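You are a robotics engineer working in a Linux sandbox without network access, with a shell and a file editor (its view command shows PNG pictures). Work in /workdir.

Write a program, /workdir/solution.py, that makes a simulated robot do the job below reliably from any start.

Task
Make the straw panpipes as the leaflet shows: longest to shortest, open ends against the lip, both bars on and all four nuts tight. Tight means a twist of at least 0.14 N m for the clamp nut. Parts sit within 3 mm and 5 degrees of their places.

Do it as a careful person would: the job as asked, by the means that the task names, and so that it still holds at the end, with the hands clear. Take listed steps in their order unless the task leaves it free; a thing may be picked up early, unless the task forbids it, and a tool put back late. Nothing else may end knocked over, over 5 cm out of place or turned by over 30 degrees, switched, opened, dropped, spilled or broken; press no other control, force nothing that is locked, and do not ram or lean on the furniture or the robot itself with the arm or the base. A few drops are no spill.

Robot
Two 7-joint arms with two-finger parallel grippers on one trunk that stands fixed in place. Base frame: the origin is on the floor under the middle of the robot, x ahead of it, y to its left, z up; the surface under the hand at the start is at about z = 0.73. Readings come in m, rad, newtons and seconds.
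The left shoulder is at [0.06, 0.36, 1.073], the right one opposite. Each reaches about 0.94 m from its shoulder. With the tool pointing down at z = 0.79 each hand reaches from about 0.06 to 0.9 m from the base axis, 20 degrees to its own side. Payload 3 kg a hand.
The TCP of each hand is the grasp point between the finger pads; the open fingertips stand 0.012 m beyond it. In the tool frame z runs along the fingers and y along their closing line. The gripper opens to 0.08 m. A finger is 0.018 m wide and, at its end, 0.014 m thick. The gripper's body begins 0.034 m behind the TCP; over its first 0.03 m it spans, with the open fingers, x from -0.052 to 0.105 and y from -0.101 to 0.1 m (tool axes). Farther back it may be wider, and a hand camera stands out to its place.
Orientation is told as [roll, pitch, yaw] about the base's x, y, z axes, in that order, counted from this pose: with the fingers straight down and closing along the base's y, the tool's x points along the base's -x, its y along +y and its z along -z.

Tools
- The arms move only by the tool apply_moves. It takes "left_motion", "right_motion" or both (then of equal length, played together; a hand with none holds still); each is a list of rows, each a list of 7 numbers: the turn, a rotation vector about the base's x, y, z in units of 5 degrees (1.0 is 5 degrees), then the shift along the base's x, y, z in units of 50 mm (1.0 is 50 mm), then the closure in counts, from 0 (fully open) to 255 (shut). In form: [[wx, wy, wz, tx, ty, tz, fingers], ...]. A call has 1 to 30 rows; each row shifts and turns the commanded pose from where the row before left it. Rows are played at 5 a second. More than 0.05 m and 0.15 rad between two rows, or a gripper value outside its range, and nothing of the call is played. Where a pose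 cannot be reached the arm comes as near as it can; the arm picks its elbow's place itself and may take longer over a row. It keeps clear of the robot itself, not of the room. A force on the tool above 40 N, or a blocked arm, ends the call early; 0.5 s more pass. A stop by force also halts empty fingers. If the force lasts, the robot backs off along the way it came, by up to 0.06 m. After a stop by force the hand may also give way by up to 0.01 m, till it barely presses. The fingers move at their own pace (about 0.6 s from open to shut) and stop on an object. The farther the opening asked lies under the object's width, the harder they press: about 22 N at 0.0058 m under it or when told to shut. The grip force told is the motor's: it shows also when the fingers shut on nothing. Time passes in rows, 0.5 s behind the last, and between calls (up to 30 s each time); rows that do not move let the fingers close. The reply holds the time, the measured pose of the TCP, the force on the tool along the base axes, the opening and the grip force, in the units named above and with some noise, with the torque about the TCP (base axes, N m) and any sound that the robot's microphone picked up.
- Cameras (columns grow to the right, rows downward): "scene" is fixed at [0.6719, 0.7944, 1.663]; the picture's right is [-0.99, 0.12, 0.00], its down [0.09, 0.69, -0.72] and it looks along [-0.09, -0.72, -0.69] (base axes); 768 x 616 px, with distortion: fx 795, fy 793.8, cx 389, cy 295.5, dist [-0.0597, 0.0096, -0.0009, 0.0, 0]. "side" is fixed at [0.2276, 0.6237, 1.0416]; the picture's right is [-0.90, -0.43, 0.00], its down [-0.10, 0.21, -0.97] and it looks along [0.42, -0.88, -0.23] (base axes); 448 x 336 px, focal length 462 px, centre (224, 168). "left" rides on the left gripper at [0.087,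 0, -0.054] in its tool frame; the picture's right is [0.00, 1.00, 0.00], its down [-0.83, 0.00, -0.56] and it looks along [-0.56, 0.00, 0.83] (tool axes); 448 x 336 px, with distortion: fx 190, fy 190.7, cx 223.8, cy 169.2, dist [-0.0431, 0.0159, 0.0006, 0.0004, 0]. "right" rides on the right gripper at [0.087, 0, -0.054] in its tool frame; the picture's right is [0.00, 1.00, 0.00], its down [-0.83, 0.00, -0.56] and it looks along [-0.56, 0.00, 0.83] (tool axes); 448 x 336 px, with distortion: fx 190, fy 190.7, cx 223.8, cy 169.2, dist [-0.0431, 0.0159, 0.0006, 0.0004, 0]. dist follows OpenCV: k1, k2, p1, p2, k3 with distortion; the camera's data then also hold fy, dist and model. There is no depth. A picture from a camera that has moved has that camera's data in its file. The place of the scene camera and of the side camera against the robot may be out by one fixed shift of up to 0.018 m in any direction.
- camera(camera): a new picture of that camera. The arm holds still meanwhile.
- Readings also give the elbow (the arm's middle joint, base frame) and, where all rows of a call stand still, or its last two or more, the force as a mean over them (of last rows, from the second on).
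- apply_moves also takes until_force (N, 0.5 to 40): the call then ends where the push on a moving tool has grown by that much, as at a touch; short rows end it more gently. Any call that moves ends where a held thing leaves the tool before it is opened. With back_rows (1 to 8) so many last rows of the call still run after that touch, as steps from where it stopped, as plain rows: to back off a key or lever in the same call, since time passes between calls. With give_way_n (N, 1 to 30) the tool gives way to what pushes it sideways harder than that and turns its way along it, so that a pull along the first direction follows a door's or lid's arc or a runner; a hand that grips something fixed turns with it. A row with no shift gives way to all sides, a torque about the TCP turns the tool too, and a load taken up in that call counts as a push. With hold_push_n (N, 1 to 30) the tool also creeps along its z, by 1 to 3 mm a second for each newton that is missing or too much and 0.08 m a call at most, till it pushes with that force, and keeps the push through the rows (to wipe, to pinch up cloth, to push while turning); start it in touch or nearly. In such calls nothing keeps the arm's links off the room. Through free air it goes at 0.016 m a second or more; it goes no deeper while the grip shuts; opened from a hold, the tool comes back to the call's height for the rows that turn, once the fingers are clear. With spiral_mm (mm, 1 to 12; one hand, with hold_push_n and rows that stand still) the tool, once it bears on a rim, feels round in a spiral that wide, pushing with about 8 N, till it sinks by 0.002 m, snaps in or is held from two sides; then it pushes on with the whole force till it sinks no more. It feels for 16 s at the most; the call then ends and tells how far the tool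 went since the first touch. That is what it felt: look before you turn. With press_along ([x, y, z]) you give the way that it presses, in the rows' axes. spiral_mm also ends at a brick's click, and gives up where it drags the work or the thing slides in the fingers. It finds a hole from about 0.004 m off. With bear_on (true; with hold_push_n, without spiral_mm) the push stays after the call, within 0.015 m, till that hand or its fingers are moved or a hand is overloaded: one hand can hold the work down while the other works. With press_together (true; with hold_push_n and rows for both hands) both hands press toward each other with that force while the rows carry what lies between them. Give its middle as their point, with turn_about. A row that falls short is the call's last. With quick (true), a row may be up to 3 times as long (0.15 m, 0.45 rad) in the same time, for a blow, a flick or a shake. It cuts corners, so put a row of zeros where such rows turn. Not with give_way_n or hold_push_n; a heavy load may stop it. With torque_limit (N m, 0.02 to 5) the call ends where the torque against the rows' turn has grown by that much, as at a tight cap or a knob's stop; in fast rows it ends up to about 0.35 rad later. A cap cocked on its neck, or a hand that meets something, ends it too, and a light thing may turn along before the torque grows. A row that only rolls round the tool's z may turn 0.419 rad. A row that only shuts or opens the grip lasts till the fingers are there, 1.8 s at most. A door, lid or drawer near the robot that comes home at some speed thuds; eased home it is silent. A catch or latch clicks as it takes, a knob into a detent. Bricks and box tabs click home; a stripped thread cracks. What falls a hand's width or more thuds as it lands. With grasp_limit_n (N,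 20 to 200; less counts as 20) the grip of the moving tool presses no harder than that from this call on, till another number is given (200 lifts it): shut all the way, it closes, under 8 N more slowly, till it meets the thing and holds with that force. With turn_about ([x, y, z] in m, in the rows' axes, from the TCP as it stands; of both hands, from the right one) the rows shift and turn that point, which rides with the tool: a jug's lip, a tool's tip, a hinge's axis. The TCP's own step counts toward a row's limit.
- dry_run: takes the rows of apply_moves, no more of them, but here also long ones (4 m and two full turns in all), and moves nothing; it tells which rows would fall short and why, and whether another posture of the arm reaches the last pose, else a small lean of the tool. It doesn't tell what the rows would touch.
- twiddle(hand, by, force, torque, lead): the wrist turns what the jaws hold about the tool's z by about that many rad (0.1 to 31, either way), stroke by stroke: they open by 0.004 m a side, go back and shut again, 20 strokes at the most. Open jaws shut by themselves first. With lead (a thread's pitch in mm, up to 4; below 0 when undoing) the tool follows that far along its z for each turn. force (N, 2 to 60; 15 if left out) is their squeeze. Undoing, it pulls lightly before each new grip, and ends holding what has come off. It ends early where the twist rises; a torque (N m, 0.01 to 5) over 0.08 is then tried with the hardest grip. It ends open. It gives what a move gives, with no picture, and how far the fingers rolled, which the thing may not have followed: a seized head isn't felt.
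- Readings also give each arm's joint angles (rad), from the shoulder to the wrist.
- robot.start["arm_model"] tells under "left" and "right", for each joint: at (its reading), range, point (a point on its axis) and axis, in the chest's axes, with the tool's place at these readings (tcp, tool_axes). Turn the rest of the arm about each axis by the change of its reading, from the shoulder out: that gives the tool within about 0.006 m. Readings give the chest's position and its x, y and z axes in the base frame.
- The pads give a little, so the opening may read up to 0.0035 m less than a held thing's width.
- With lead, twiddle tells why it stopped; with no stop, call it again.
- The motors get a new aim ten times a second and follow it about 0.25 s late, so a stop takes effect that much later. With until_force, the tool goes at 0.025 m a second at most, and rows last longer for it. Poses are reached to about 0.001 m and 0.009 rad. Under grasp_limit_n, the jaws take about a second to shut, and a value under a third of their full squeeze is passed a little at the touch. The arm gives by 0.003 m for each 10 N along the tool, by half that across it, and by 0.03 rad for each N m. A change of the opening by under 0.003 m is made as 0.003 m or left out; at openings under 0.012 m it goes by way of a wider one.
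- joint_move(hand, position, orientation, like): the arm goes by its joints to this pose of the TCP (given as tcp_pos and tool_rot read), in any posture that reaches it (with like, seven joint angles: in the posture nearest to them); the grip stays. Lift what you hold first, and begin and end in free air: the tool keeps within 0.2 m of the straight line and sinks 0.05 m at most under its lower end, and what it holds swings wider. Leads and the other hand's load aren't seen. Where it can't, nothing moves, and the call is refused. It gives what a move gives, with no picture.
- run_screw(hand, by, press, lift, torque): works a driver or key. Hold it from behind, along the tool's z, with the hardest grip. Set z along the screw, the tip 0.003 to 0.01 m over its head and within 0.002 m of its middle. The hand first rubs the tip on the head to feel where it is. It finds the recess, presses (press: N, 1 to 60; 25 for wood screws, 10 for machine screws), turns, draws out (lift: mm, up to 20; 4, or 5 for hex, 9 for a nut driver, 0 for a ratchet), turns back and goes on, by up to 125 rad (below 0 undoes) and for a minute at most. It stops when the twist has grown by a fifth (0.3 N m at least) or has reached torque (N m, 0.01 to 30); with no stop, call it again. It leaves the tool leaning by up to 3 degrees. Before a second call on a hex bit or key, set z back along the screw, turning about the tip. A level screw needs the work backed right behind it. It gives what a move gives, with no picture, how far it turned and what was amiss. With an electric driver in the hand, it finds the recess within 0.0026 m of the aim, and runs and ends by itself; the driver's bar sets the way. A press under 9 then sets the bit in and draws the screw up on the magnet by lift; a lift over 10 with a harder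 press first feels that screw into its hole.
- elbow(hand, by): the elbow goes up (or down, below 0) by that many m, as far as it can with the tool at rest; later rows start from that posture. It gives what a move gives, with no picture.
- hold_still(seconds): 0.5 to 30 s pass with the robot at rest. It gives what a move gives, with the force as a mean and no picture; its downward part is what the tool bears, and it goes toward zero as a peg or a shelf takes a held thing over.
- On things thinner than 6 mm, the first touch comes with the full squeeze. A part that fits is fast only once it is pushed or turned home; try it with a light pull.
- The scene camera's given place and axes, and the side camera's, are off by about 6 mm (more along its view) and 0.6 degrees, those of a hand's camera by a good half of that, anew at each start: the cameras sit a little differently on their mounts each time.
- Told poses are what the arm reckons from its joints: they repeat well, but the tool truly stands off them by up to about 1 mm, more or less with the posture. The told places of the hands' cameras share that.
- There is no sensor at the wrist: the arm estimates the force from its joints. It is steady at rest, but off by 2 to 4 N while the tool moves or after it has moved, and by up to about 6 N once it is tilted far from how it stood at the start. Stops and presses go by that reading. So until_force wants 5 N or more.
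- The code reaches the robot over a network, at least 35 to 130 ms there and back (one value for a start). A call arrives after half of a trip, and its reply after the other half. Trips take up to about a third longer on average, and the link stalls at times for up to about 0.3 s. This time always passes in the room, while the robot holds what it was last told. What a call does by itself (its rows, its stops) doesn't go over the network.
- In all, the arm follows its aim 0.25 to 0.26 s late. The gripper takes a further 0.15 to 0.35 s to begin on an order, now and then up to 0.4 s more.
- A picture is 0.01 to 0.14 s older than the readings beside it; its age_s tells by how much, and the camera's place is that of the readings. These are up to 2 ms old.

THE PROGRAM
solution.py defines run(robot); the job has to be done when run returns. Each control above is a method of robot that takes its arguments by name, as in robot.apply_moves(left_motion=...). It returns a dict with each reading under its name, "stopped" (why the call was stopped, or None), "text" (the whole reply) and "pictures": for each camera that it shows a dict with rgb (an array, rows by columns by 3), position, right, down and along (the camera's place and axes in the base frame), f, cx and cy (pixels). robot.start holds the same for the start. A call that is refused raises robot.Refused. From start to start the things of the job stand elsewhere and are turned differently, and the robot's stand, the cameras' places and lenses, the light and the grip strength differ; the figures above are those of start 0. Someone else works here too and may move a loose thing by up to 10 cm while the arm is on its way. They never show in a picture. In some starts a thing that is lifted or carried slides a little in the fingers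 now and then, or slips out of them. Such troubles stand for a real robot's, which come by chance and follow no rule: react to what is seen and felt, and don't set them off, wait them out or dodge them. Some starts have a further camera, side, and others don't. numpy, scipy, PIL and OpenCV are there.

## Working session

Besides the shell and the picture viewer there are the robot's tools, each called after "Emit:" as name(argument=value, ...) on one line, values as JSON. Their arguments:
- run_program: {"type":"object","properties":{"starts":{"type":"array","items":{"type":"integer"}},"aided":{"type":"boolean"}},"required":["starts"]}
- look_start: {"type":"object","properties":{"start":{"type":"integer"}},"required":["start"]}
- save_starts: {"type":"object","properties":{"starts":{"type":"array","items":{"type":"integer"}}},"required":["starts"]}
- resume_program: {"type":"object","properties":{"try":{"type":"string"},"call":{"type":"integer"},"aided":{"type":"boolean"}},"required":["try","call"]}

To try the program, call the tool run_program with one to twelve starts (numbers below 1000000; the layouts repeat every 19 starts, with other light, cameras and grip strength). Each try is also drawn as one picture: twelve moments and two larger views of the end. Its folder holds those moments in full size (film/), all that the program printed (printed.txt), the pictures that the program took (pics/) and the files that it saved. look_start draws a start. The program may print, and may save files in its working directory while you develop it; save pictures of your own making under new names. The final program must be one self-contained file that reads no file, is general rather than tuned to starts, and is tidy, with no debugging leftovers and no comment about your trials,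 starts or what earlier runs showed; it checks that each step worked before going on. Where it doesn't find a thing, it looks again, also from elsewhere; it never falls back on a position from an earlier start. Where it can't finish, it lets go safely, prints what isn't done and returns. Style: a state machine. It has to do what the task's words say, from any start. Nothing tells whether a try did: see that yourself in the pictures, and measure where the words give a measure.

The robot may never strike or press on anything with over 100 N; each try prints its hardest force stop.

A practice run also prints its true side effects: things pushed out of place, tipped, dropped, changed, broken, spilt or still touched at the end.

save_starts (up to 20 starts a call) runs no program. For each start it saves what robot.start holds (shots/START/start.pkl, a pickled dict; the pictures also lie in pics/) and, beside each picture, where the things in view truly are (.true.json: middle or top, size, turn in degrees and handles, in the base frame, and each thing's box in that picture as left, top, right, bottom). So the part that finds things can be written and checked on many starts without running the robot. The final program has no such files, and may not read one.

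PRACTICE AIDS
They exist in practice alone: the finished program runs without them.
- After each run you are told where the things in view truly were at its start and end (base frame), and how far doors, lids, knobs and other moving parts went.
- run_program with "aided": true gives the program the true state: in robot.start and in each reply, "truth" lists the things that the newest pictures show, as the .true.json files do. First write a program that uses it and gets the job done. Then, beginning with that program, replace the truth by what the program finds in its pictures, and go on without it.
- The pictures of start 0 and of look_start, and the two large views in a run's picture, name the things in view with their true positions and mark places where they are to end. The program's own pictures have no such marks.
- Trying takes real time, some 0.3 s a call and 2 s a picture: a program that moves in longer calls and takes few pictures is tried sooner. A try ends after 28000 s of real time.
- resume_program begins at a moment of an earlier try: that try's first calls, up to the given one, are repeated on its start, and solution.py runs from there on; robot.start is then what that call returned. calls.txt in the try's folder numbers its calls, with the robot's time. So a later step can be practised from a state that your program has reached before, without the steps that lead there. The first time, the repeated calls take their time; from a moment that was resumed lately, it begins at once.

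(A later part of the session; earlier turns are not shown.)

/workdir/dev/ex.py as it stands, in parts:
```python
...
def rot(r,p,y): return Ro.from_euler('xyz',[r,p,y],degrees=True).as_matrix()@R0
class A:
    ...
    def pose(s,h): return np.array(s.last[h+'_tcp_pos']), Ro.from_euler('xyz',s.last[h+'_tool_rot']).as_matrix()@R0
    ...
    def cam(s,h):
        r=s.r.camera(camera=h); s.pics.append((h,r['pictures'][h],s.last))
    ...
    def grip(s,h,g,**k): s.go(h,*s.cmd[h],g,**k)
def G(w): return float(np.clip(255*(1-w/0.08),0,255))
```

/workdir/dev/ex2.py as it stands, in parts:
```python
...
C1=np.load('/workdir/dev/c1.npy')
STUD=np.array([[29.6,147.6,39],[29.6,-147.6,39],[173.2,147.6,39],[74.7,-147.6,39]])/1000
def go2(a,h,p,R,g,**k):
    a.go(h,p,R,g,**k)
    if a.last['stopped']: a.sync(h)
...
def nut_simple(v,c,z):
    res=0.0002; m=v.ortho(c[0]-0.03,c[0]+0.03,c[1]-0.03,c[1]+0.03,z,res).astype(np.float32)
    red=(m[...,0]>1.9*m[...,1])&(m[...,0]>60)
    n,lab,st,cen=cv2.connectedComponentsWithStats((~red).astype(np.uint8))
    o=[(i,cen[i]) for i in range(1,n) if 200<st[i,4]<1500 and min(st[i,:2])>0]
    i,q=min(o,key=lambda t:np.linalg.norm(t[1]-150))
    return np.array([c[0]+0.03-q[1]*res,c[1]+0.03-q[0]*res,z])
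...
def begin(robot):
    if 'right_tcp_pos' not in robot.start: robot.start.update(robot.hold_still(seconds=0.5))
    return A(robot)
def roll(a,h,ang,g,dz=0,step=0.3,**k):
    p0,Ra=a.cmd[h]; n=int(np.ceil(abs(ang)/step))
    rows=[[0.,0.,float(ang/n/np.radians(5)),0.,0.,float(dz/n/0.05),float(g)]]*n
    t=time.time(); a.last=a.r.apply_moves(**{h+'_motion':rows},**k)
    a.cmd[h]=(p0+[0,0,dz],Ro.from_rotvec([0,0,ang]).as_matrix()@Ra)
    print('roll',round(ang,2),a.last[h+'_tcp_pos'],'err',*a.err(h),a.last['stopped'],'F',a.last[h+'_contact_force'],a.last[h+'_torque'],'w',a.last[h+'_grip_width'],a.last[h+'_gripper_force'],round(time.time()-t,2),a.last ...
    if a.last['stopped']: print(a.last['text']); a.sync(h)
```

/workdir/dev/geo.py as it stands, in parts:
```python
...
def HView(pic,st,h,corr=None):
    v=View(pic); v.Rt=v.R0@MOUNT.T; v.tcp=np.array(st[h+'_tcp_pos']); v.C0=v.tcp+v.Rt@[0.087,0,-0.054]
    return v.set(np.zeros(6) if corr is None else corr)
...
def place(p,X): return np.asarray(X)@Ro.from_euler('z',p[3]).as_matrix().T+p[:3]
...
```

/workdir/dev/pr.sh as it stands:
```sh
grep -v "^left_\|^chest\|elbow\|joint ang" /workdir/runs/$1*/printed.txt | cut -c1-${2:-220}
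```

```bash
cd /workdir; dev/pr.sh 011 260
```

```text
go right [ 0.6263 -0.3672  0.78  ] err [ 0.5534 -0.6077  0.3   ] [ 3.003   1.9955 -3.003 ] None F [-2.9, -0.7, 1.4] [0.11, -0.11, 0.1] w 0.0304 0.0 1.06 117.3
roll -1.84 [0.6265, -0.3678, 0.78] err [ 0.1534 -0.6077  0.    ] [ 2.8916 -0.7993 -9.    ] None F [-0.7, -0.8, 0.5] [0.2, 0.07, 0.16] w 0.0304 0.0 1.12 119.0 []
roll 5.24 [0.6267, -0.368, 0.7799] err [ 0.3534 -0.8077 -0.1   ] [-3.1002 -3.9228  0.1793] None F [0.1, -1.3, 1.4] [0.18, 0.05, 0.12] w 0.0304 0.0 2.19 122.1 []
go right [ 0.6263 -0.3672  0.78  ] err [ 0.5534  0.1923 -0.4   ] [-2.8495 -4.8868 -1.8227] None F [1.0, -0.8, 0.7] [0.1, 0.14, 0.14] w 0.0206 21.7 1.62 123.3
roll -5.24 [0.6262, -0.3678, 0.7798] err [-0.1466 -0.6077  0.3   ] [ 0.5955 -5.3522 -9.005 ] None F [-0.9, -0.1, 1.8] [0.06, 0.08, 0.14] w 0.0203 22.1 6.41 126.5 []
go right [ 0.6263 -0.3672  0.7795] err [-0.2466 -0.6077  0.5   ] [ 0.6008 -5.3516 -7.005 ] None F [-0.8, 0.3, 1.3] [0.07, 0.06, 0.1] w 0.0304 0.0 1.25 127.7
roll 5.24 [0.6273, -0.3673, 0.7808] err [ 0.9534 -0.1077  1.3   ] [-8.8954 -5.4655  2.1703] None F [0.4, -1.1, 1.5] [0.19, 0.17, 0.06] w 0.0304 0.0 2.06 130.8 []
go right [ 0.6263 -0.3672  0.7795] err [ 0.3534 -0.5077  0.2   ] [-1.9335 -0.5113  0.1853] None F [1.8, -1.0, 1.6] [0.23, 0.23, 0.09] w 0.0213 21.7 1.71 132.0
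roll -5.24 [0.6265, -0.368, 0.7796] err [ 0.1534 -0.8077  0.6   ] [ 0.5955 -5.3522 -9.005 ] None F [-1.9, 0.4, 1.7] [0.03, -0.04, 0.13] w 0.0213 22.5 6.56 135.2 []
go right [ 0.6263 -0.3672  0.779 ] err [-0.0466  0.1923  0.5   ] [ 0.6062 -5.3509 -5.005 ] None F [-2.4, -0.2, 2.1] [0.11, -0.06, 0.1] w 0.0304 0.1 1.6 136.8
roll 5.24 [0.6264, -0.3669, 0.78] err [0.0534 0.2923 1.    ] [-5.9958 -4.6957  2.1748] None F [-0.5, -0.2, 1.1] [0.07, 0.07, 0.13] w 0.0304 0.0 2.08 140.0 []
go right [ 0.6263 -0.3672  0.779 ] err [-0.0466 -0.3077  1.    ] [-6.0052 -4.6837 -1.8252] None F [0.7, -1.0, 1.2] [0.18, 0.16, 0.15] w 0.021 22.0 1.62 141.2
roll -5.24 [0.6268, -0.3677, 0.7797] err [ 0.4534 -0.5077  1.2   ] [ 1.9981 -7.8107 -7.014 ] None F [-0.9, -1.6, 1.0] [0.21, -0.1, 0.04] w 0.0206 21.8 6.14 144.3 []
go right [ 0.6263 -0.3672  0.7785] err [ 0.3534 -0.4077  1.4   ] [ 2.0059 -7.8087 -5.014 ] None F [-0.9, -1.3, 0.5] [0.19, -0.08, 0.05] w 0.0297 0.1 1.55 145.7
roll 1.84 [0.6266, -0.3679, 0.7799] err [ 0.2534 -0.7077  1.4   ] [ 5.    -0.005 -2.   ] None F [-2.7, -0.1, 1.9] [0.08, -0.15, 0.11] w 0.0297 0.0 1.16 147.4 []
[{'name': 'panpipe frame', 'centre': [0.69, -0.22, 0.752], 'size': [0.324, 0.203, 0.045], 'yaw': -91.0, 'tilt': 0, 'foot_top_z': [0.73, 0.775]}]
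t: 183.1
right_tcp_pos: [0.6256, -0.3675, 0.7792]
right_tool_rot: [0.003, 0.002, 0.17]
right_contact_force: [0.3, -1.4, 1.3]
right_mean force: [0.3, -1.34, 1.15]
right_torque: [0.28, 0.17, 0.12]
right_grip_width: 0.0339
right_gripper_force: 0.1
fingers rolled: 6.772
strokes: 5
stopped: the twist at the wrist rose to the torque asked for
[{'name': 'panpipe frame', 'centre': [0.707, -0.229, 0.752], 'size': [0.324, 0.203, 0.045], 'yaw': -98.0, 'tilt': 0, 'foot_top_z': [0.73, 0.775]}]
t: 194.9
right_tcp_pos: [0.6255, -0.3675, 0.7792]
right_tool_rot: [0.004, 0.002, -0.044]
right_contact_force: [-0.5, 0.2, 1.6]
right_mean force: [-0.46, 0.15, 1.56]
right_torque: [0.0, 0.02, 0.09]
right_grip_width: 0.0318
right_gripper_force: 0.0
fingers rolled: 0.14
strokes: 2
stopped: the twist at the wrist rose to the torque asked for
[{'name': 'panpipe frame', 'centre': [0.712, -0.232, 0.752], 'size': [0.324, 0.203, 0.045], 'yaw': -100.0, 'tilt': 0, 'foot_top_z': [0.73, 0.775]}]
t: 208.8
right_tcp_pos: [0.6252, -0.3671, 0.7792]
right_tool_rot: [-0.004, 0.005, -1.023]
right_contact_force: [-0.4, -1.9, 2.2]
right_mean force: [-0.57, -1.91, 2.19]
right_torque: [0.3, -0.01, -0.01]
right_grip_width: 0.0322
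right_gripper_force: 0.1
fingers rolled: 0.995
strokes: 2
[{'name': 'panpipe frame', 'centre': [0.718, -0.235, 0.752], 'size': [0.324, 0.203, 0.045], 'yaw': -103.0, 'tilt': 0, 'foot_top_z': [0.73, 0.775]}]
```

```bash
cd /workdir; cat >> dev/ex2.py <<'E'
def trim(a,h,gain=0.7):
    p,R=a.pose(h); c,Rc=a.cmd[h]; a.cmd[h]=(c+gain*(p-c),Rc)
def tr(a,h,name):
    T=[t for t in a.r.camera(camera='scene')['truth'] if any(n in t['name'] for n in name.split())]
    print('   TRUTH',[(t['centre'],t['yaw'],t['tilt']) for t in T]); return T
E
cat > solution.py <<'E'
exec(open('/workdir/dev/ex2.py').read())
def run(robot):
    a=begin(robot)
    h='right'; V=rot(0,0,0); f=np.array([0.59716,-0.21951,0.73597,-0.0028]); s=place(f,STUD[0])
    c=np.array([0.824,-0.501,0.738]); R=rot(0,-5,0)
    go2(a,h,c+[0,0,0.08],R,G(0.036)); a.cam(h); trim(a,h)
    go2(a,h,c+[0.001,0,0.0105],R,G(0.036),step=0.02); a.cam(h); a.grip(h,255); tr(a,h,'nut')
    go2(a,h,c+[0,0,0.06],R,255); a.cam(h); tr(a,h,'nut')
    R=rot(0,-12,0); c=np.array([0.76,-0.54,0.743])
    go2(a,h,c+[0,0,0.05],R,255); go2(a,h,c+[0,0,0.012],R,255,step=0.01); tr(a,h,'nut'); a.grip(h,G(0.036)); tr(a,h,'nut')
    go2(a,h,c+[0,0,0.04],V,G(0.036),tail=1); a.cam(h); v=HView(a.pics[-1][1],a.last,h,C1[:6]); trim(a,h)
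    c=nut_simple(v,c,0.75); print(c)
    go2(a,h,c,V,G(0.036),step=0.01,tail=1); a.grip(h,255); a.cam(h); off=c-a.pose(h)[0]; print('off',off); off[1]=0
    go2(a,h,c+[0,0,0.07],V,255); tr(a,h,'nut')
    go2(a,h,s+[0,0,0.035],V,255); trim(a,h)
    for d in(0.003,0.002,0.0012,0):
        go2(a,h,s-off+[d,0,0.018],V,255,step=0.005,tail=1); trim(a,h); a.cam(h)
        go2(a,h,s-off+[d,0,0.008],V,255,step=0.002,tail=2); tr(a,h,'nut frame'); a.cam(h)
        go2(a,h,s-off+[d,0,0.022],V,255,step=0.01)
    go2(a,h,s-off+[0,0,0.008],V,255,step=0.003,tail=2); tr(a,h,'nut frame')
    a.grip(h,G(0.03)); tr(a,h,'nut frame')
    z=0.7805; go2(a,h,[*s[:2],z],V,G(0.03)); a.cam(h)
    roll(a,h,-1.3,G(0.03),step=0.4)
    for k in range(6):
        roll(a,h,5.0,G(0.03),step=0.41); a.grip(h,255)
        roll(a,h,-5.0,255,0,step=0.41); a.grip(h,G(0.03)); a.cam(h); tr(a,h,'nut frame')
    pickle.dump(a.pics,open('pics6.pkl','wb'))
E
```

```text
(no output)
```

Emit:
resume_program(try="007_start0", call=34, aided=true)

```text
start 0: the program ran to its end; ended at 132 s after 89 calls; force stops 0; side effects: none; picture: runs/012_start0/film.png
truly, at the start (base frame, m): panpipe frame middle [0.724, -0.22, 0.752], turned -90.0 degrees; long straw pipe middle [0.652, -0.478, 0.75], turned -89.0 degrees; long straw pipe middle [0.643, 0.121, 0.75], turned -90.0 degrees; long straw pipe middle [0.631, -0.605, 0.75], turned -89.0 degrees; long straw pipe middle [0.628, 0.205, 0.75], turned -90.0 degrees; long straw pipe middle [0.619, 0.037, 0.75], turned -90.0 degrees; long straw pipe middle [0.608, -0.521, 0.749], turned -89.0 degrees; long straw pipe middle [0.604, -0.005, 0.75], turned -90.0 degrees; short straw pipe middle [0.6, 0.163, 0.75], turned -90.0 degrees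; short straw pipe middle [0.592, -0.563, 0.75], turned -89.0 degrees; short straw pipe middle [0.589, 0.079, 0.75], turned -90.0 degrees; short straw pipe middle [0.583, -0.437, 0.75], turned -89.0 degrees; clamp bar middle [0.541, -0.22, 0.748], turned -88.0 degrees; clamp bar middle [0.585, -0.219, 0.748], turned -88.0 degrees; clamp nut middle [0.798, 0.025, 0.743], turned -90.0 degrees; clamp nut middle [0.824, -0.501, 0.738], turned -47.0 degrees
truly, at the end (base frame, m): panpipe frame middle [0.688, -0.22, 0.752], turned -90.0 degrees; long straw pipe middle [0.652, -0.478, 0.75], turned -89.0 degrees; long straw pipe middle [0.643, 0.121, 0.75], turned -90.0 degrees; long straw pipe middle [0.631, -0.605, 0.75], turned -89.0 degrees; long straw pipe middle [0.628, 0.205, 0.75], turned -90.0 degrees; long straw pipe middle [0.619, 0.037, 0.75], turned -90.0 degrees; long straw pipe middle [0.608, -0.521, 0.749], turned -89.0 degrees; long straw pipe middle [0.604, -0.005, 0.75], turned -90.0 degrees; short straw pipe middle [0.6, 0.163, 0.75], turned -90.0 degrees; short straw pipe middle [0.592, -0.563, 0.75], turned -89.0 degrees; short straw pipe middle [0.589, 0.079, 0.75], turned -90.0 degrees; short straw pipe middle [0.583, -0.437, 0.75], turned -89.0 degrees; clamp bar middle [0.627, -0.22, 0.759], turned -90.0 degrees; clamp bar middle [0.571, -0.219, 0.748], turned -90.0 degrees; clamp nut middle [0.798, 0.025, 0.743], turned -90.0 degrees; clamp nut middle [0.627, -0.071, 0.772], turned 37.0 degrees
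7065 -0.6   ] [ 5.783   1.5992 -2.    ] None F [-2.6, 1.0, 1.1] [-0.04, -0.22, 0.16] w 0.0301 0.0 1.65 104.5
   TRUTH [([0.688, -0.221, 0.752], -90.0, 0), ([0.798, 0.025, 0.743], -90.0, 0), ([0.628, -0.072, 0.774], 172.0, 0)]
roll 5.0 [0.627, -0.072, 0.7806] err [-0.1732 -0.0065  0.1   ] [-0.7108 -6.3636 10.1753] None F [-1.4, -0.3, 0.3] [0.06, 0.02, 0.08] w 0.0301 0.1 2.11 107.9 []
go right [ 0.6272 -0.072   0.7805] err [-0.2732 -0.2065 -0.2   ] [-0.749  -6.3592 -1.8247] None F [-2.0, -1.2, 0.4] [0.13, -0.08, 0.12] w 0.0213 21.6 1.28 109.0
roll -5.0 [0.6271, -0.0726, 0.7798] err [-0.0732 -0.6065 -0.7   ] [ 5.3528 -0.5896 -0.005 ] None F [0.1, 0.2, 1.0] [0.02, 0.05, 0.11] w 0.0213 22.0 6.42 112.3 []
go right [ 0.6272 -0.072   0.7805] err [ 0.1268 -0.4065 -0.4   ] [ 5.3522 -0.595  -2.005 ] None F [0.1, 0.8, 1.0] [0.04, 0.1, 0.13] w 0.0304 0.0 1.52 113.5
   TRUTH [([0.688, -0.22, 0.752], -90.0, 0), ([0.798, 0.025, 0.743], -90.0, 0), ([0.627, -0.072, 0.774], -114.0, 0)]
roll 5.0 [0.6276, -0.0728, 0.78] err [ 0.4268 -0.8065 -0.5   ] [-2.3266 -3.8193  3.1813] None F [-1.8, -0.7, 1.3] [0.1, -0.03, 0.06] w 0.0304 0.1 2.11 116.8 []
go right [ 0.6272 -0.072   0.7805] err [ 0.3268 -0.6065 -0.5   ] [-2.3324 -3.8158  0.1813] None F [-2.4, -1.6, 1.2] [0.19, -0.15, 0.04] w 0.021 22.1 1.21 118.0
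roll -5.0 [0.6276, -0.072, 0.7801] err [ 0.4268 -0.0065 -0.4   ] [ 5.3522 -0.595  -2.005 ] None F [-1.4, 0.1, 0.8] [0.05, 0.04, 0.06] w 0.021 21.8 6.54 121.3 []
go right [ 0.6272 -0.072   0.7805] err [ 0.3268 -0.2065  0.    ] [ 4.9242 -2.7842 -0.008 ] None F [-0.7, -0.2, 0.4] [0.01, 0.02, 0.12] w 0.0301 0.0 1.72 122.5
   TRUTH [([0.688, -0.22, 0.752], -90.0, 0), ([0.798, 0.025, 0.743], -90.0, 0), ([0.627, -0.072, 0.773], -41.0, 0)]
roll 5.0 [0.6277, -0.0728, 0.7804] err [ 0.5268 -0.8065 -0.1   ] [-2.9522 -6.5791  5.1733] None F [-1.6, -0.1, 1.8] [0.02, -0.01, 0.05] w 0.0301 0.1 2.23 125.8 []
go right [ 0.6272 -0.072   0.7805] err [-0.1732 -0.3065 -0.5   ] [-3.5043 -5.7201 -1.8237] None F [-2.6, 0.2, 2.1] [-0.01, -0.08, 0.07] w 0.0203 21.5 1.56 127.1
roll -5.0 [0.6274, -0.0723, 0.7801] err [ 0.2268 -0.3065 -0.4   ] [ 1.9277  0.5331 -2.    ] None F [-1.6, -0.2, 0.3] [0.06, -0.06, 0.07] w 0.0199 21.6 8.8 130.4 []
go right [ 0.6272 -0.072   0.7805] err [ 0.2268 -0.3065 -0.2   ] [ 2.4607 -1.3946 -2.002 ] None F [-1.5, 0.3, 0.3] [0.01, -0.08, 0.06] w 0.0297 0.1 1.93 131.6
   TRUTH [([0.688, -0.22, 0.752], -90.0, 0), ([0.798, 0.025, 0.743], -90.0, 0), ([0.627, -0.071, 0.772], 37.0, 0)]
```

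```bash
cd /workdir; dev/pr.sh 012 200
```

```text
go right [ 0.824 -0.501  0.818] err [-0.5  0.3 -0.6] [ 5.0007  7.254  -4.5823] None F [-1.7, 0.0, 2.1] [0.06, -0.01, 0.05] w 0.036 0.0 1.67 39.2
go right [ 0.825  -0.501   0.7485] err [0.  0.2 0.4] [ 4.9926  5.2565 -3.5773] None F [-1.0, -0.9, 2.3] [0.19, 0.08, 0.09] w 0.036 0.1 1.0 40.7
go right [ 0.825  -0.501   0.7485] err [-0.7  0.6  0.5] [ 4.9926  5.2565 -3.5773] None F [-1.6, -1.2, 2.7] [0.24, 0.0, 0.07] w 0.0213 21.8 1.38 41.9
   TRUTH [([0.798, 0.025, 0.743], -90.0, 0), ([0.824, -0.5, 0.738], -48.0, 12)]
go right [ 0.824 -0.501  0.798] err [-0.4 -0.6 -0.5] [ 4.9934  7.259  -2.5823] None F [0.3, -2.3, -0.4] [0.44, 0.1, 0.11] w 0.0213 21.1 1.31 43.0
   TRUTH [([0.798, 0.025, 0.743], -90.0, 0), ([0.823, -0.501, 0.788], -48.0, 12)]
go right [ 0.76  -0.54   0.793] err [0.  1.2 0.9] [ 1.958   1.4376 -1.5856] None F [-0.2, -0.8, 0.8] [0.11, -0.05, 0.08] w 0.0213 22.2 1.25 44.1
go right [ 0.76  -0.54   0.755] err [-0.4  0.   0.6] [ 1.9604  3.4376 -1.5875] None F [-0.1, -0.7, 0.3] [0.14, 0.14, 0.07] w 0.0213 22.4 1.56 45.5
   TRUTH [([0.798, 0.025, 0.743], -90.0, 0), ([0.761, -0.54, 0.745], -47.0, 4)]
go right [ 0.76  -0.54   0.755] err [-0.6 -0.1  0.4] [ 1.9604  3.4376 -1.5875] None F [-0.1, -0.8, 0.4] [0.15, 0.15, 0.08] w 0.0364 0.2 1.01 46.5
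   TRUTH [([0.798, 0.025, 0.743], -90.0, 0), ([0.761, -0.54, 0.743], -45.0, 0)]
go right [ 0.76  -0.54   0.783] err [-0.6  0.4  1.1] [5. 0. 0.] None F [-0.5, -0.8, 2.5] [0.19, 0.14, 0.12] w 0.0364 0.0 0.86 47.7
[ 0.7602 -0.5405  0.75  ]
go right [ 0.7602 -0.5405  0.75  ] err [-0.0343  0.0049 -0.1   ] [ 5.    -0.005 -2.   ] None F [-1.2, -1.4, 1.3] [0.24, 0.05, 0.09] w 0.0364 0.1 1.09 49.4
go right [ 0.7602 -0.5405  0.75  ] err [-0.0343  0.0049  0.    ] [ 5.    -0.005 -2.   ] None F [-1.3, -1.4, 1.5] [0.25, 0.04, 0.09] w 0.0213 21.8 1.51 50.7
off [ 0. -0.  0.]
go right [ 0.7602 -0.5405  0.82  ] err [-0.0343  0.0049  0.2   ] [ 5.    -0.005 -2.   ] None F [1.4, 0.0, 1.2] [0.07, 0.25, 0.06] w 0.0213 22.4 1.57 51.9
   TRUTH [([0.798, 0.025, 0.743], -90.0, 0), ([0.761, -0.54, 0.813], -45.0, 0)]
go right [ 0.6272 -0.072   0.81  ] err [ 0.5268 -1.0065 -0.17  ] [ 2.0045  2.997  -3.003 ] None F [-0.2, 0.1, 1.1] [0.1, 0.11, 0.2] w 0.0213 21.8 3.96 55.3
go right [ 0.6301 -0.072   0.793 ] err [-0.4389  0.0935 -0.17  ] [ 4.0015  2.998  -1.006 ] None F [0.1, -1.0, 2.5] [0.19, 0.12, 0.2] w 0.0213 22.2 1.82 56.9
go right [ 0.6301 -0.072   0.783 ] err [1.8611 0.2935 5.13  ] [ 5.    -0.005 -2.   ] None F [-1.1, -3.0, 11.5] [0.25, 0.23, 0.17] w 0.0213 22.4 2.83 58.9
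   TRUTH [([0.688, -0.219, 0.752], -90.0, 0), ([0.798, 0.025, 0.743], -90.0, 0), ([0.632, -0.071, 0.782], -45.0, 3)]
go right [ 0.6301 -0.072   0.797 ] err [ 0.5611  0.3935 -0.67  ] [ 3.004  3.997 -2.006] None F [-0.3, -1.5, 0.6] [0.23, 0.08, 0.04] w 0.0213 22.2 1.31 60.0
go right [ 0.6291 -0.072   0.793 ] err [ 0.4611  0.5935 -0.07  ] [ 3.004  3.997 -2.006] None F [0.6, -1.1, 1.5] [0.22, 0.17, 0.08] w 0.0213 21.8 1.1 61.0
go right [ 0.6291 -0.072   0.783 ] err [0.9611 0.0935 4.93  ] [ 5.002  1.995 -2.005] None F [-3.7, -2.9, 10.8] [0.26, 0.03, 0.06] w 0.0213 22.3 2.93 63.0
   TRUTH [([0.688, -0.219, 0.752], -90.0, 0), ([0.798, 0.025, 0.743], -90.0, 0), ([0.63, -0.071, 0.781], -45.0, 6)]
go right [ 0.6291 -0.072   0.797 ] err [ 0.2611 -0.7065 -0.27  ] [ 3.004  3.997 -2.006] None F [-0.3, -0.5, 0.6] [0.16, 0.11, 0.12] w 0.0213 21.9 1.46 64.1
go right [ 0.6283 -0.072   0.793 ] err [-0.2389 -0.3065 -0.17  ] [ 3.004  3.997 -2.006] None F [-0.9, 1.0, 1.1] [-0.02, 0.03, 0.12] w 0.0213 21.6 1.1 65.1
go right [ 0.6283 -0.072   0.783 ] err [-0.2389 -0.1065  0.13  ] [ 3.004  3.997 -2.006] None F [-2.5, -0.3, 4.1] [0.08, -0.1, 0.24] w 0.0213 22.0 2.71 67.2
   TRUTH [([0.689, -0.22, 0.752], -90.0, 0), ([0.798, 0.025, 0.743], -90.0, 0), ([0.628, -0.072, 0.777], -48.0, 0)]
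go right [ 0.6283 -0.072   0.797 ] err [ 0.0611 -0.4065  0.33  ] [ 9.005   4.991  -2.0225] None F [-1.2, -2.1, -1.2] [0.34, 0.01, 0.11] w 0.0213 21.7 1.98 68.4
go right [ 0.6271 -0.072   0.793 ] err [-0.2389 -0.2065 -0.07  ] [ 3.002  1.997 -2.003] None F [-1.1, -1.2, -0.1] [0.26, 0.03, 0.15] w 0.0213 21.7 1.7 69.4
go right [ 0.6271 -0.072   0.783 ] err [0.0611 0.1935 0.33  ] [ 2.002  1.998 -2.002] None F [-2.0, 0.0, 1.6] [0.04, -0.15, 0.1] w 0.0213 22.0 3.42 71.5
   TRUTH [([0.688, -0.219, 0.752], -90.0, 0), ([0.798, 0.025, 0.743], -90.0, 0), ([0.627, -0.071, 0.777], -49.0, 0)]
go right [ 0.6271 -0.072   0.797 ] err [ 0.0611 -0.8065 -0.87  ] [ 7.005   4.993  -2.0175] None F [-0.4, -0.6, -2.4] [0.21, 0.11, 0.05] w 0.0213 21.7 1.66 72.5
go right [ 0.6271 -0.072   0.783 ] err [ 0.0611 -0.2065  0.33  ] [-1.996  4.002 -1.996] None F [-3.1, -0.1, 2.3] [0.04, -0.2, 0.17] w 0.0213 22.3 3.15 74.5
   TRUTH [([0.688, -0.22, 0.752], -90.0, 0), ([0.798, 0.025, 0.743], -90.0, 0), ([0.627, -0.072, 0.777], -50.0, 0)]
go right [ 0.6271 -0.072   0.783 ] err [-0.1389 -0.1065 -0.57  ] [-1.996  4.002 -1.996] None F [-2.6, -0.2, 1.4] [0.12, -0.14, 0.13] w 0.0304 0.1 1.31 75.8
   TRUTH [([0.688, -0.22, 0.752], -90.0, 0), ([0.798, 0.025, 0.743], -90.0, 0), ([0.627, -0.072, 0.777], -50.0, 0)]
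go right [ 0.6272 -0.072   0.7805] err [ 0.0268 -0.2065  0.2   ] [-1.996  4.002 -1.996] None F [-1.7, -0.4, 2.6] [0.11, -0.07, 0.13] w 0.0304 0.0 0.57 76.6
roll -1.3 [0.6275, -0.0729, 0.7804] err [ 0.3268 -0.9065 -0.1   ] [ 0.8615  4.3884 -1.996 ] None F [-1.3, -1.0, 2.7] [0.11, 0.03, 0.13] w 0.0304 0.1 1.02 78.1 []
roll 5.0 [0.6274, -0.0726, 0.7809] err [ 0.2268 -0.6065  0.4   ] [ 3.742  -5.9159 11.1853] None F [1.0, -0.3, 0.2] [0.08, 0.25, 0.09] w 0.0304 0.0 2.27 81.2 []
go right [ 0.6272 -0.072   0.7805] err [ 0.0268 -0.5065  0.1   ] [ 3.7242 -5.9271  5.1853] None F [0.3, -0.8, 0.8] [0.13, 0.18, 0.12] w 0.0213 22.1 1.65 82.3
roll -5.0 [0.6276, -0.0725, 0.7799] err [ 0.4268 -0.5065 -0.6   ] [ 0.  0. -2.] None F [-1.2, -1.3, 3.8] [0.13, 0.01, 0.02] w 0.0213 22.1 6.33 85.5 []
go right [ 0.6272 -0.072   0.7805] err [ 0.4268 -0.6065 -0.5   ] [ 0.  0. -0.] None F [-1.0, -1.2, 3.7] [0.15, 0.02, 0.03] w 0.0301 0.2 1.24 86.9
   TRUTH [([0.689, -0.22, 0.752], -90.0, 0), ([0.798, 0.025, 0.743], -90.0, 0), ([0.628, -0.072, 0.776], 23.0, 0)]
roll 5.0 [0.6275, -0.0728, 0.7803] err [ 0.3268 -0.8065 -0.2   ] [-2.7588  0.6239  9.1873] None F [-1.0, -1.4, 0.9] [0.15, -0.01, 0.08] w 0.0301 0.0 2.17 90.3 []
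go right [ 0.6272 -0.072   0.7805] err [ 0.2268 -0.8065 -0.1   ] [-2.7569  0.6321  3.1873] None F [-1.1, -1.2, 0.9] [0.16, -0.01, 0.09] w 0.021 22.8 1.16 91.4
roll -5.0 [0.6276, -0.0725, 0.7797] err [ 0.4268 -0.5065 -0.8   ] [ 0.5311 -1.9282 -4.    ] None F [0.2, -1.7, 1.8] [0.14, 0.21, 0.16] w 0.021 22.3 6.17 94.6 []
go right [ 0.6272 -0.072   0.7805] err [ 0.4268 -0.4065 -0.5   ] [ 0.535  -1.9271 -0.    ] None F [-0.4, -0.8, 1.6] [0.22, 0.08, 0.19] w 0.0301 0.0 1.5 95.8
   TRUTH [([0.688, -0.22, 0.752], -90.0, 0), ([0.798, 0.025, 0.743], -90.0, 0), ([0.627, -0.072, 0.775], 96.0, 0)]
roll 5.0 [0.6275, -0.0721, 0.7807] err [ 0.3268 -0.1065  0.2   ] [ 0.3655 -8.054  12.1712] None F [0.3, -1.3, 2.2] [0.19, 0.06, 0.11] w 0.0301 0.1 2.12 99.0 []
go right [ 0.6272 -0.072   0.7805] err [ 0.2268 -0.3065 -0.1   ] [ 1.1653 -7.5261  0.1748] None F [-0.2, -0.7, 1.5] [0.14, -0.02, 0.11] w 0.0203 22.1 1.32 100.2
roll -5.0 [0.6278, -0.0727, 0.7798] err [ 0.6268 -0.7065 -0.7   ] [ 5.783   1.5992 -2.    ] None F [-2.7, 0.4, 1.0] [-0.04, -0.22, 0.17] w 0.0199 21.9 7.82 103.4 []
go right [ 0.6272 -0.072   0.7805] err [ 0.6268 -0.7065 -0.6   ] [ 5.783   1.5992 -2.    ] None F [-2.6, 1.0, 1.1] [-0.04, -0.22, 0.16] w 0.0301 0.0 1.65 104.5
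   TRUTH [([0.688, -0.221, 0.752], -90.0, 0), ([0.798, 0.025, 0.743], -90.0, 0), ([0.628, -0.072, 0.774], 172.0, 0)]
roll 5.0 [0.627, -0.072, 0.7806] err [-0.1732 -0.0065  0.1   ] [-0.7108 -6.3636 10.1753] None F [-1.4, -0.3, 0.3] [0.06, 0.02, 0.08] w 0.0301 0.1 2.11 107.9 []
go right [ 0.6272 -0.072   0.7805] err [-0.2732 -0.2065 -0.2   ] [-0.749  -6.3592 -1.8247] None F [-2.0, -1.2, 0.4] [0.13, -0.08, 0.12] w 0.0213 21.6 1.28 109.0
roll -5.0 [0.6271, -0.0726, 0.7798] err [-0.0732 -0.6065 -0.7   ] [ 5.3528 -0.5896 -0.005 ] None F [0.1, 0.2, 1.0] [0.02, 0.05, 0.11] w 0.0213 22.0 6.42 112.3 []
go right [ 0.6272 -0.072   0.7805] err [ 0.1268 -0.4065 -0.4   ] [ 5.3522 -0.595  -2.005 ] None F [0.1, 0.8, 1.0] [0.04, 0.1, 0.13] w 0.0304 0.0 1.52 113.5
   TRUTH [([0.688, -0.22, 0.752], -90.0, 0), ([0.798, 0.025, 0.743], -90.0, 0), ([0.627, -0.072, 0.774], -114.0, 0)]
roll 5.0 [0.6276, -0.0728, 0.78] err [ 0.4268 -0.8065 -0.5   ] [-2.3266 -3.8193  3.1813] None F [-1.8, -0.7, 1.3] [0.1, -0.03, 0.06] w 0.0304 0.1 2.11 116.8 []
go right [ 0.6272 -0.072   0.7805] err [ 0.3268 -0.6065 -0.5   ] [-2.3324 -3.8158  0.1813] None F [-2.4, -1.6, 1.2] [0.19, -0.15, 0.04] w 0.021 22.1 1.21 118.0
roll -5.0 [0.6276, -0.072, 0.7801] err [ 0.4268 -0.0065 -0.4   ] [ 5.3522 -0.595  -2.005 ] None F [-1.4, 0.1, 0.8] [0.05, 0.04, 0.06] w 0.021 21.8 6.54 121.3 []
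go right [ 0.6272 -0.072   0.7805] err [ 0.3268 -0.2065  0.    ] [ 4.9242 -2.7842 -0.008 ] None F [-0.7, -0.2, 0.4] [0.01, 0.02, 0.12] w 0.0301 0.0 1.72 122.5
   TRUTH [([0.688, -0.22, 0.752], -90.0, 0), ([0.798, 0.025, 0.743], -90.0, 0), ([0.627, -0.072, 0.773], -41.0, 0)]
roll 5.0 [0.6277, -0.0728, 0.7804] err [ 0.5268 -0.8065 -0.1   ] [-2.9522 -6.5791  5.1733] None F [-1.6, -0.1, 1.8] [0.02, -0.01, 0.05] w 0.0301 0.1 2.23 125.8 []
go right [ 0.6272 -0.072   0.7805] err [-0.1732 -0.3065 -0.5   ] [-3.5043 -5.7201 -1.8237] None F [-2.6, 0.2, 2.1] [-0.01, -0.08, 0.07] w 0.0203 21.5 1.56 127.1
roll -5.0 [0.6274, -0.0723, 0.7801] err [ 0.2268 -0.3065 -0.4   ] [ 1.9277  0.5331 -2.    ] None F [-1.6, -0.2, 0.3] [0.06, -0.06, 0.07] w 0.0199 21.6 8.8 130.4 []
go right [ 0.6272 -0.072   0.7805] err [ 0.2268 -0.3065 -0.2   ] [ 2.4607 -1.3946 -2.002 ] None F [-1.5, 0.3, 0.3] [0.01, -0.08, 0.06] w 0.0297 0.1 1.93 131.6
   TRUTH [([0.688, -0.22, 0.752], -90.0, 0), ([0.798, 0.025, 0.743], -90.0, 0), ([0.627, -0.071, 0.772], 37.0, 0)]
```

```bash
cd /workdir; cat >> dev/ex2.py <<'E'
import io,contextlib
def quiet(): return contextlib.redirect_stdout(io.StringIO())
def stat(a,h,tag,names='nut frame'):
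    a.last=a.r.hold_still(seconds=0.6); L=a.last
    T=[t for t in a.r.camera(camera='scene')['truth'] if any(n in t['name'] for n in names.split())]
    print(tag,'yaw %.1f z %.4f'%(np.degrees(L[h+'_tool_rot'][2]),L[h+'_tcp_pos'][2]),'F',L[h+'_contact_force'],'Tz',L[h+'_torque'][2],'w',L[h+'_grip_width'],'| frame',T[0]['centre'][:2],T[0]['yaw'],'nut',T[-1]['centre'][2],T[-1]['yaw'],[l for l in L['text'].split('\n') if 'sound' in l or 'hear' in l])
E
cat > solution.py <<'E'
exec(open('/workdir/dev/ex2.py').read())
def run(robot):
    a=begin(robot); h='right'
    with quiet(): roll(a,h,5.0,G(0.03),step=0.41); a.grip(h,255); roll(a,h,-3.0,255,step=0.41)
    stat(a,h,'3.0')
    for k in range(10):
        with quiet(): roll(a,h,-0.2,255,step=0.1)
        stat(a,h,'%.1f'%(3.2+0.2*k))
        y=a.r.camera(camera='scene')['truth'][0]['yaw']
        if y<-93: return
    with quiet(): a.grip(h,G(0.03)); roll(a,h,5.0,G(0.03),step=0.41); a.grip(h,255)
    for k in range(25):
        with quiet(): roll(a,h,-0.2,255,step=0.1)
        stat(a,h,'%.1f'%(5.2+0.2*k))
        y=a.r.camera(camera='scene')['truth'][0]['yaw']
        if y<-93: break
    with quiet(): a.grip(h,G(0.03))
    stat(a,h,'open')
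E
```

```text
(no output)
```

Emit:
resume_program(try="012_start0", call=123, aided=true)

```text
start 0: the program ran to its end; ended at 215 s after 127 calls; force stops 0; side effects: none; picture: runs/013_start0/film.png
truly, at the start (base frame, m): panpipe frame middle [0.724, -0.22, 0.752], turned -90.0 degrees; long straw pipe middle [0.652, -0.478, 0.75], turned -89.0 degrees; long straw pipe middle [0.643, 0.121, 0.75], turned -90.0 degrees; long straw pipe middle [0.631, -0.605, 0.75], turned -89.0 degrees; long straw pipe middle [0.628, 0.205, 0.75], turned -90.0 degrees; long straw pipe middle [0.619, 0.037, 0.75], turned -90.0 degrees; long straw pipe middle [0.608, -0.521, 0.749], turned -89.0 degrees; long straw pipe middle [0.604, -0.005, 0.75], turned -90.0 degrees; short straw pipe middle [0.6, 0.163, 0.75], turned -90.0 degrees; short straw pipe middle [0.592, -0.563, 0.75], turned -89.0 degrees; short straw pipe middle [0.589, 0.079, 0.75], turned -90.0 degrees; short straw pipe middle [0.583, -0.437, 0.75], turned -89.0 degrees; clamp bar middle [0.541, -0.22, 0.748], turned -88.0 degrees; clamp bar middle [0.585, -0.219, 0.748], turned -88.0 degrees; clamp nut middle [0.798, 0.025, 0.743], turned -90.0 degrees; clamp nut middle [0.824, -0.501, 0.738], turned -47.0 degrees
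truly, at the end (base frame, m): panpipe frame middle [0.663, -0.229, 0.752], turned -100.0 degrees; long straw pipe middle [0.652, -0.478, 0.75], turned -89.0 degrees; long straw pipe middle [0.643, 0.121, 0.75], turned -90.0 degrees; long straw pipe middle [0.631, -0.605, 0.75], turned -89.0 degrees; long straw pipe middle [0.628, 0.205, 0.75], turned -90.0 degrees; long straw pipe middle [0.619, 0.037, 0.75], turned -90.0 degrees; long straw pipe middle [0.608, -0.521, 0.749], turned -89.0 degrees; long straw pipe middle [0.604, -0.005, 0.75], turned -90.0 degrees; short straw pipe middle [0.6, 0.163, 0.75], turned -90.0 degrees; short straw pipe middle [0.592, -0.563, 0.75], turned -89.0 degrees; short straw pipe middle [0.589, 0.079, 0.75], turned -90.0 degrees; short straw pipe middle [0.583, -0.437, 0.75], turned -89.0 degrees; clamp bar middle [0.603, -0.218, 0.759], turned -100.0 degrees; clamp bar middle [0.544, -0.217, 0.748], turned -98.0 degrees; clamp nut middle [0.798, 0.025, 0.743], turned -90.0 degrees; clamp nut middle [0.628, -0.072, 0.771], turned -72.0 degrees
rame [0.688, -0.221] -90.0 nut 0.772 145.0 []
4.6 yaw -51.8 z 0.7801 F [0.2, -2.2, 1.8] Tz 0.09 w 0.0213 | frame [0.688, -0.22] -90.0 nut 0.772 134.0 []
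4.8 yaw -63.0 z 0.7802 F [-1.9, -1.5, 0.1] Tz 0.15 w 0.0213 | frame [0.688, -0.22] -90.0 nut 0.772 122.0 []
5.0 yaw -74.4 z 0.7798 F [-0.8, 0.5, 2.0] Tz 0.01 w 0.0213 | frame [0.688, -0.22] -90.0 nut 0.771 111.0 []
5.2 yaw -159.6 z 0.7805 F [-1.6, 0.0, 1.7] Tz 0.0 w 0.0206 | frame [0.687, -0.22] -90.0 nut 0.771 99.0 []
5.4 yaw -170.8 z 0.7804 F [0.8, -0.8, 1.2] Tz 0.15 w 0.0206 | frame [0.687, -0.22] -90.0 nut 0.771 88.0 []
5.6 yaw 177.5 z 0.7804 F [-0.1, -1.4, 0.9] Tz 0.03 w 0.0206 | frame [0.687, -0.22] -90.0 nut 0.771 76.0 []
5.8 yaw 166.3 z 0.7804 F [2.0, -2.8, 1.5] Tz 0.07 w 0.0206 | frame [0.687, -0.22] -90.0 nut 0.771 65.0 []
6.0 yaw 154.7 z 0.7803 F [0.2, -0.6, 2.1] Tz 0.12 w 0.0206 | frame [0.687, -0.22] -90.0 nut 0.771 53.0 []
6.2 yaw 143.3 z 0.7803 F [0.2, -2.6, 1.3] Tz 0.15 w 0.0206 | frame [0.687, -0.22] -90.0 nut 0.771 42.0 []
6.4 yaw 131.9 z 0.7803 F [-2.7, 1.0, 1.7] Tz 0.17 w 0.0206 | frame [0.687, -0.22] -90.0 nut 0.771 31.0 []
6.6 yaw 120.4 z 0.7803 F [-2.6, -0.7, 2.4] Tz 0.06 w 0.0206 | frame [0.687, -0.22] -90.0 nut 0.771 19.0 []
6.8 yaw 108.9 z 0.7802 F [-1.9, -1.7, 0.6] Tz 0.06 w 0.0206 | frame [0.687, -0.22] -90.0 nut 0.771 8.0 []
7.0 yaw 97.4 z 0.7802 F [-0.8, 0.0, 1.2] Tz 0.09 w 0.0206 | frame [0.687, -0.22] -90.0 nut 0.771 -4.0 []
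7.2 yaw 86.0 z 0.7802 F [-1.1, -0.3, 0.7] Tz 0.08 w 0.0206 | frame [0.687, -0.22] -90.0 nut 0.771 -15.0 []
7.4 yaw 74.5 z 0.7802 F [-1.6, -0.3, 0.5] Tz 0.07 w 0.0206 | frame [0.687, -0.22] -90.0 nut 0.771 -27.0 []
7.6 yaw 63.0 z 0.7801 F [-1.2, 0.3, 0.2] Tz 0.16 w 0.0206 | frame [0.687, -0.22] -90.0 nut 0.771 -38.0 []
7.8 yaw 51.8 z 0.7801 F [-0.1, -0.2, -0.7] Tz 0.18 w 0.0206 | frame [0.688, -0.22] -90.0 nut 0.771 -50.0 []
8.0 yaw 40.2 z 0.7801 F [-0.5, 1.0, 1.6] Tz 0.25 w 0.021 | frame [0.688, -0.22] -90.0 nut 0.771 -56.0 []
8.2 yaw 28.7 z 0.7801 F [-0.7, -1.4, 2.8] Tz 0.21 w 0.021 | frame [0.688, -0.22] -90.0 nut 0.771 -56.0 []
8.4 yaw 17.0 z 0.7801 F [-0.6, -0.4, 2.4] Tz 0.01 w 0.0203 | frame [0.688, -0.22] -91.0 nut 0.771 -56.0 []
8.6 yaw 6.0 z 0.7801 F [0.9, 1.2, 0.5] Tz 0.29 w 0.0199 | frame [0.686, -0.221] -91.0 nut 0.771 -61.0 []
8.8 yaw -5.6 z 0.7801 F [-1.0, -0.8, 1.4] Tz 0.29 w 0.0199 | frame [0.663, -0.229] -100.0 nut 0.771 -72.0 []
open yaw -5.6 z 0.7801 F [-1.6, -0.4, 1.5] Tz 0.18 w 0.0297 | frame [0.663, -0.229] -100.0 nut 0.771 -72.0 []
```

```bash
cd /workdir; tail -34 runs/013_start0/calls.txt | tr '\n' ';'
cat > solution.py <<'E'
exec(open('/workdir/dev/ex2.py').read())
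def run(robot):
    a=begin(robot); h='right'
    stat(a,h,'begin')
    with quiet():
        a.grip(h,G(0.03)); p,R=a.cmd[h]; go2(a,h,p+[0,0,0.001],rot(0,0,150),G(0.03)); a.grip(h,255); p,R=a.cmd[h]
    stat(a,h,'gripped')
    with quiet(): go2(a,h,p-[0,0,0.004],R,255,step=0.002)
    stat(a,h,'pressed')
    for k in range(14):
        with quiet(): roll(a,h,-0.15,255,step=0.1)
        stat(a,h,'%.2f'%(0.15+0.15*k))
        y=a.r.camera(camera='scene')['truth'][0]['yaw']
        if y<-94: break
    with quiet(): a.grip(h,G(0.03))
    stat(a,h,'open')
E
```

```text
217 196.1 s hold_still;218 196.1 s camera;219 196.2 s camera;220 197.2 s apply_moves;221 198.3 s hold_still;222 198.4 s camera;223 198.5 s camera;224 199.5 s apply_moves;225 200.6 s hold_still;226 200.7 s camera;227 200.8 s camera;228 201.8 s apply_moves;229 202.9 s hold_still;230 203.0 s camera;231 203.0 s camera;232 204.0 s apply_moves;233 205.2 s hold_still;234 205.2 s camera;235 205.3 s camera;236 206.3 s apply_moves;237 207.4 s hold_still;238 207.5 s camera;239 207.6 s camera;240 208.6 s apply_moves;241 209.7 s hold_still;242 209.8 s camera;243 209.9 s camera;244 210.8 s apply_moves;245 212.0 s hold_still;246 212.1 s camera;247 212.1 s camera;248 213.3 s apply_moves;249 214.5 s hold_still;250 214.6 s camera;
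```

Emit:
resume_program(try="013_start0", call=221, aided=true)

```text
start 0: the program ran to its end; ended at 241 s after 65 calls; force stops 0; side effects: none; picture: runs/014_start0/film.png
truly, at the start (base frame, m): panpipe frame middle [0.724, -0.22, 0.752], turned -90.0 degrees; long straw pipe middle [0.652, -0.478, 0.75], turned -89.0 degrees; long straw pipe middle [0.643, 0.121, 0.75], turned -90.0 degrees; long straw pipe middle [0.631, -0.605, 0.75], turned -89.0 degrees; long straw pipe middle [0.628, 0.205, 0.75], turned -90.0 degrees; long straw pipe middle [0.619, 0.037, 0.75], turned -90.0 degrees; long straw pipe middle [0.608, -0.521, 0.749], turned -89.0 degrees; long straw pipe middle [0.604, -0.005, 0.75], turned -90.0 degrees; short straw pipe middle [0.6, 0.163, 0.75], turned -90.0 degrees; short straw pipe middle [0.592, -0.563, 0.75], turned -89.0 degrees; short straw pipe middle [0.589, 0.079, 0.75], turned -90.0 degrees; short straw pipe middle [0.583, -0.437, 0.75], turned -89.0 degrees; clamp bar middle [0.541, -0.22, 0.748], turned -88.0 degrees; clamp bar middle [0.585, -0.219, 0.748], turned -88.0 degrees; clamp nut middle [0.798, 0.025, 0.743], turned -90.0 degrees; clamp nut middle [0.824, -0.501, 0.738], turned -47.0 degrees
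truly, at the end (base frame, m): panpipe frame middle [0.671, -0.225, 0.752], turned -97.0 degrees; long straw pipe middle [0.652, -0.478, 0.75], turned -89.0 degrees; long straw pipe middle [0.643, 0.121, 0.75], turned -90.0 degrees; long straw pipe middle [0.631, -0.605, 0.75], turned -89.0 degrees; long straw pipe middle [0.628, 0.205, 0.75], turned -90.0 degrees; long straw pipe middle [0.619, 0.037, 0.75], turned -90.0 degrees; long straw pipe middle [0.608, -0.521, 0.749], turned -89.0 degrees; long straw pipe middle [0.604, -0.005, 0.75], turned -90.0 degrees; short straw pipe middle [0.6, 0.163, 0.75], turned -90.0 degrees; short straw pipe middle [0.592, -0.563, 0.75], turned -89.0 degrees; short straw pipe middle [0.589, 0.079, 0.75], turned -90.0 degrees; short straw pipe middle [0.583, -0.437, 0.75], turned -89.0 degrees; clamp bar middle [0.611, -0.218, 0.759], turned -97.0 degrees; clamp bar middle [0.553, -0.22, 0.748], turned -96.0 degrees; clamp nut middle [0.798, 0.025, 0.743], turned -90.0 degrees; clamp nut middle [0.627, -0.071, 0.771], turned -74.0 degrees
begin yaw 63.0 z 0.7802 F [-1.2, 0.4, 0.2] Tz 0.13 w 0.0206 | frame [0.687, -0.22] -90.0 nut 0.771 -38.0 []
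gripped yaw 150.0 z 0.7810 F [-0.9, -1.3, 3.5] Tz 0.15 w 0.021 | frame [0.687, -0.22] -90.0 nut 0.771 -38.0 []
pressed yaw 150.0 z 0.7810 F [-2.3, -1.9, 9.2] Tz 0.14 w 0.021 | frame [0.687, -0.22] -90.0 nut 0.771 -38.0 []
0.15 yaw 141.5 z 0.7810 F [-6.0, -4.4, 8.4] Tz 0.2 w 0.021 | frame [0.688, -0.22] -90.0 nut 0.771 -47.0 []
0.30 yaw 133.2 z 0.7807 F [-2.3, -2.9, 6.1] Tz 0.34 w 0.021 | frame [0.688, -0.22] -91.0 nut 0.771 -53.0 []
0.45 yaw 124.3 z 0.7803 F [-0.3, -1.9, 6.5] Tz 0.2 w 0.0213 | frame [0.688, -0.22] -91.0 nut 0.771 -53.0 []
0.60 yaw 115.8 z 0.7798 F [2.8, 0.6, 5.6] Tz 0.13 w 0.0206 | frame [0.688, -0.22] -91.0 nut 0.771 -53.0 []
0.75 yaw 106.9 z 0.7796 F [-1.4, 0.0, 7.1] Tz 0.0 w 0.0199 | frame [0.688, -0.22] -91.0 nut 0.771 -53.0 []
0.90 yaw 98.6 z 0.7794 F [-1.5, 0.2, 5.0] Tz 0.14 w 0.0199 | frame [0.688, -0.22] -91.0 nut 0.771 -58.0 []
1.05 yaw 90.2 z 0.7794 F [-0.2, 1.2, 6.2] Tz 0.26 w 0.0199 | frame [0.686, -0.221] -91.0 nut 0.771 -66.0 []
1.20 yaw 81.5 z 0.7790 F [-0.6, 0.6, 5.4] Tz 0.26 w 0.0206 | frame [0.686, -0.221] -91.0 nut 0.771 -67.0 []
1.35 yaw 72.8 z 0.7786 F [-3.3, 0.8, 6.0] Tz 0.31 w 0.0213 | frame [0.686, -0.221] -91.0 nut 0.771 -68.0 []
1.50 yaw 64.2 z 0.7783 F [-2.1, -1.5, 5.5] Tz 0.23 w 0.0213 | frame [0.686, -0.221] -91.0 nut 0.771 -68.0 []
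1.65 yaw 55.5 z 0.7782 F [-1.4, -1.7, 4.5] Tz 0.06 w 0.021 | frame [0.686, -0.221] -91.0 nut 0.771 -68.0 []
1.80 yaw 46.7 z 0.7779 F [-0.7, -1.1, 0.5] Tz 0.03 w 0.0199 | frame [0.686, -0.221] -91.0 nut 0.771 -68.0 []
1.95 yaw 38.3 z 0.7778 F [-1.5, 0.7, 1.0] Tz 0.02 w 0.0199 | frame [0.671, -0.225] -97.0 nut 0.771 -74.0 []
open yaw 38.3 z 0.7778 F [-1.3, 0.5, 1.1] Tz 0.01 w 0.0297 | frame [0.671, -0.225] -97.0 nut 0.771 -74.0 []
```

```bash
cd /workdir; dev/pr.sh 014 200
```

```text
begin yaw 63.0 z 0.7802 F [-1.2, 0.4, 0.2] Tz 0.13 w 0.0206 | frame [0.687, -0.22] -90.0 nut 0.771 -38.0 []
gripped yaw 150.0 z 0.7810 F [-0.9, -1.3, 3.5] Tz 0.15 w 0.021 | frame [0.687, -0.22] -90.0 nut 0.771 -38.0 []
pressed yaw 150.0 z 0.7810 F [-2.3, -1.9, 9.2] Tz 0.14 w 0.021 | frame [0.687, -0.22] -90.0 nut 0.771 -38.0 []
0.15 yaw 141.5 z 0.7810 F [-6.0, -4.4, 8.4] Tz 0.2 w 0.021 | frame [0.688, -0.22] -90.0 nut 0.771 -47.0 []
0.30 yaw 133.2 z 0.7807 F [-2.3, -2.9, 6.1] Tz 0.34 w 0.021 | frame [0.688, -0.22] -91.0 nut 0.771 -53.0 []
0.45 yaw 124.3 z 0.7803 F [-0.3, -1.9, 6.5] Tz 0.2 w 0.0213 | frame [0.688, -0.22] -91.0 nut 0.771 -53.0 []
0.60 yaw 115.8 z 0.7798 F [2.8, 0.6, 5.6] Tz 0.13 w 0.0206 | frame [0.688, -0.22] -91.0 nut 0.771 -53.0 []
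0.75 yaw 106.9 z 0.7796 F [-1.4, 0.0, 7.1] Tz 0.0 w 0.0199 | frame [0.688, -0.22] -91.0 nut 0.771 -53.0 []
0.90 yaw 98.6 z 0.7794 F [-1.5, 0.2, 5.0] Tz 0.14 w 0.0199 | frame [0.688, -0.22] -91.0 nut 0.771 -58.0 []
1.05 yaw 90.2 z 0.7794 F [-0.2, 1.2, 6.2] Tz 0.26 w 0.0199 | frame [0.686, -0.221] -91.0 nut 0.771 -66.0 []
1.20 yaw 81.5 z 0.7790 F [-0.6, 0.6, 5.4] Tz 0.26 w 0.0206 | frame [0.686, -0.221] -91.0 nut 0.771 -67.0 []
1.35 yaw 72.8 z 0.7786 F [-3.3, 0.8, 6.0] Tz 0.31 w 0.0213 | frame [0.686, -0.221] -91.0 nut 0.771 -68.0 []
1.50 yaw 64.2 z 0.7783 F [-2.1, -1.5, 5.5] Tz 0.23 w 0.0213 | frame [0.686, -0.221] -91.0 nut 0.771 -68.0 []
1.65 yaw 55.5 z 0.7782 F [-1.4, -1.7, 4.5] Tz 0.06 w 0.021 | frame [0.686, -0.221] -91.0 nut 0.771 -68.0 []
1.80 yaw 46.7 z 0.7779 F [-0.7, -1.1, 0.5] Tz 0.03 w 0.0199 | frame [0.686, -0.221] -91.0 nut 0.771 -68.0 []
1.95 yaw 38.3 z 0.7778 F [-1.5, 0.7, 1.0] Tz 0.02 w 0.0199 | frame [0.671, -0.225] -97.0 nut 0.771 -74.0 []
open yaw 38.3 z 0.7778 F [-1.3, 0.5, 1.1] Tz 0.01 w 0.0297 | frame [0.671, -0.225] -97.0 nut 0.771 -74.0 []
```

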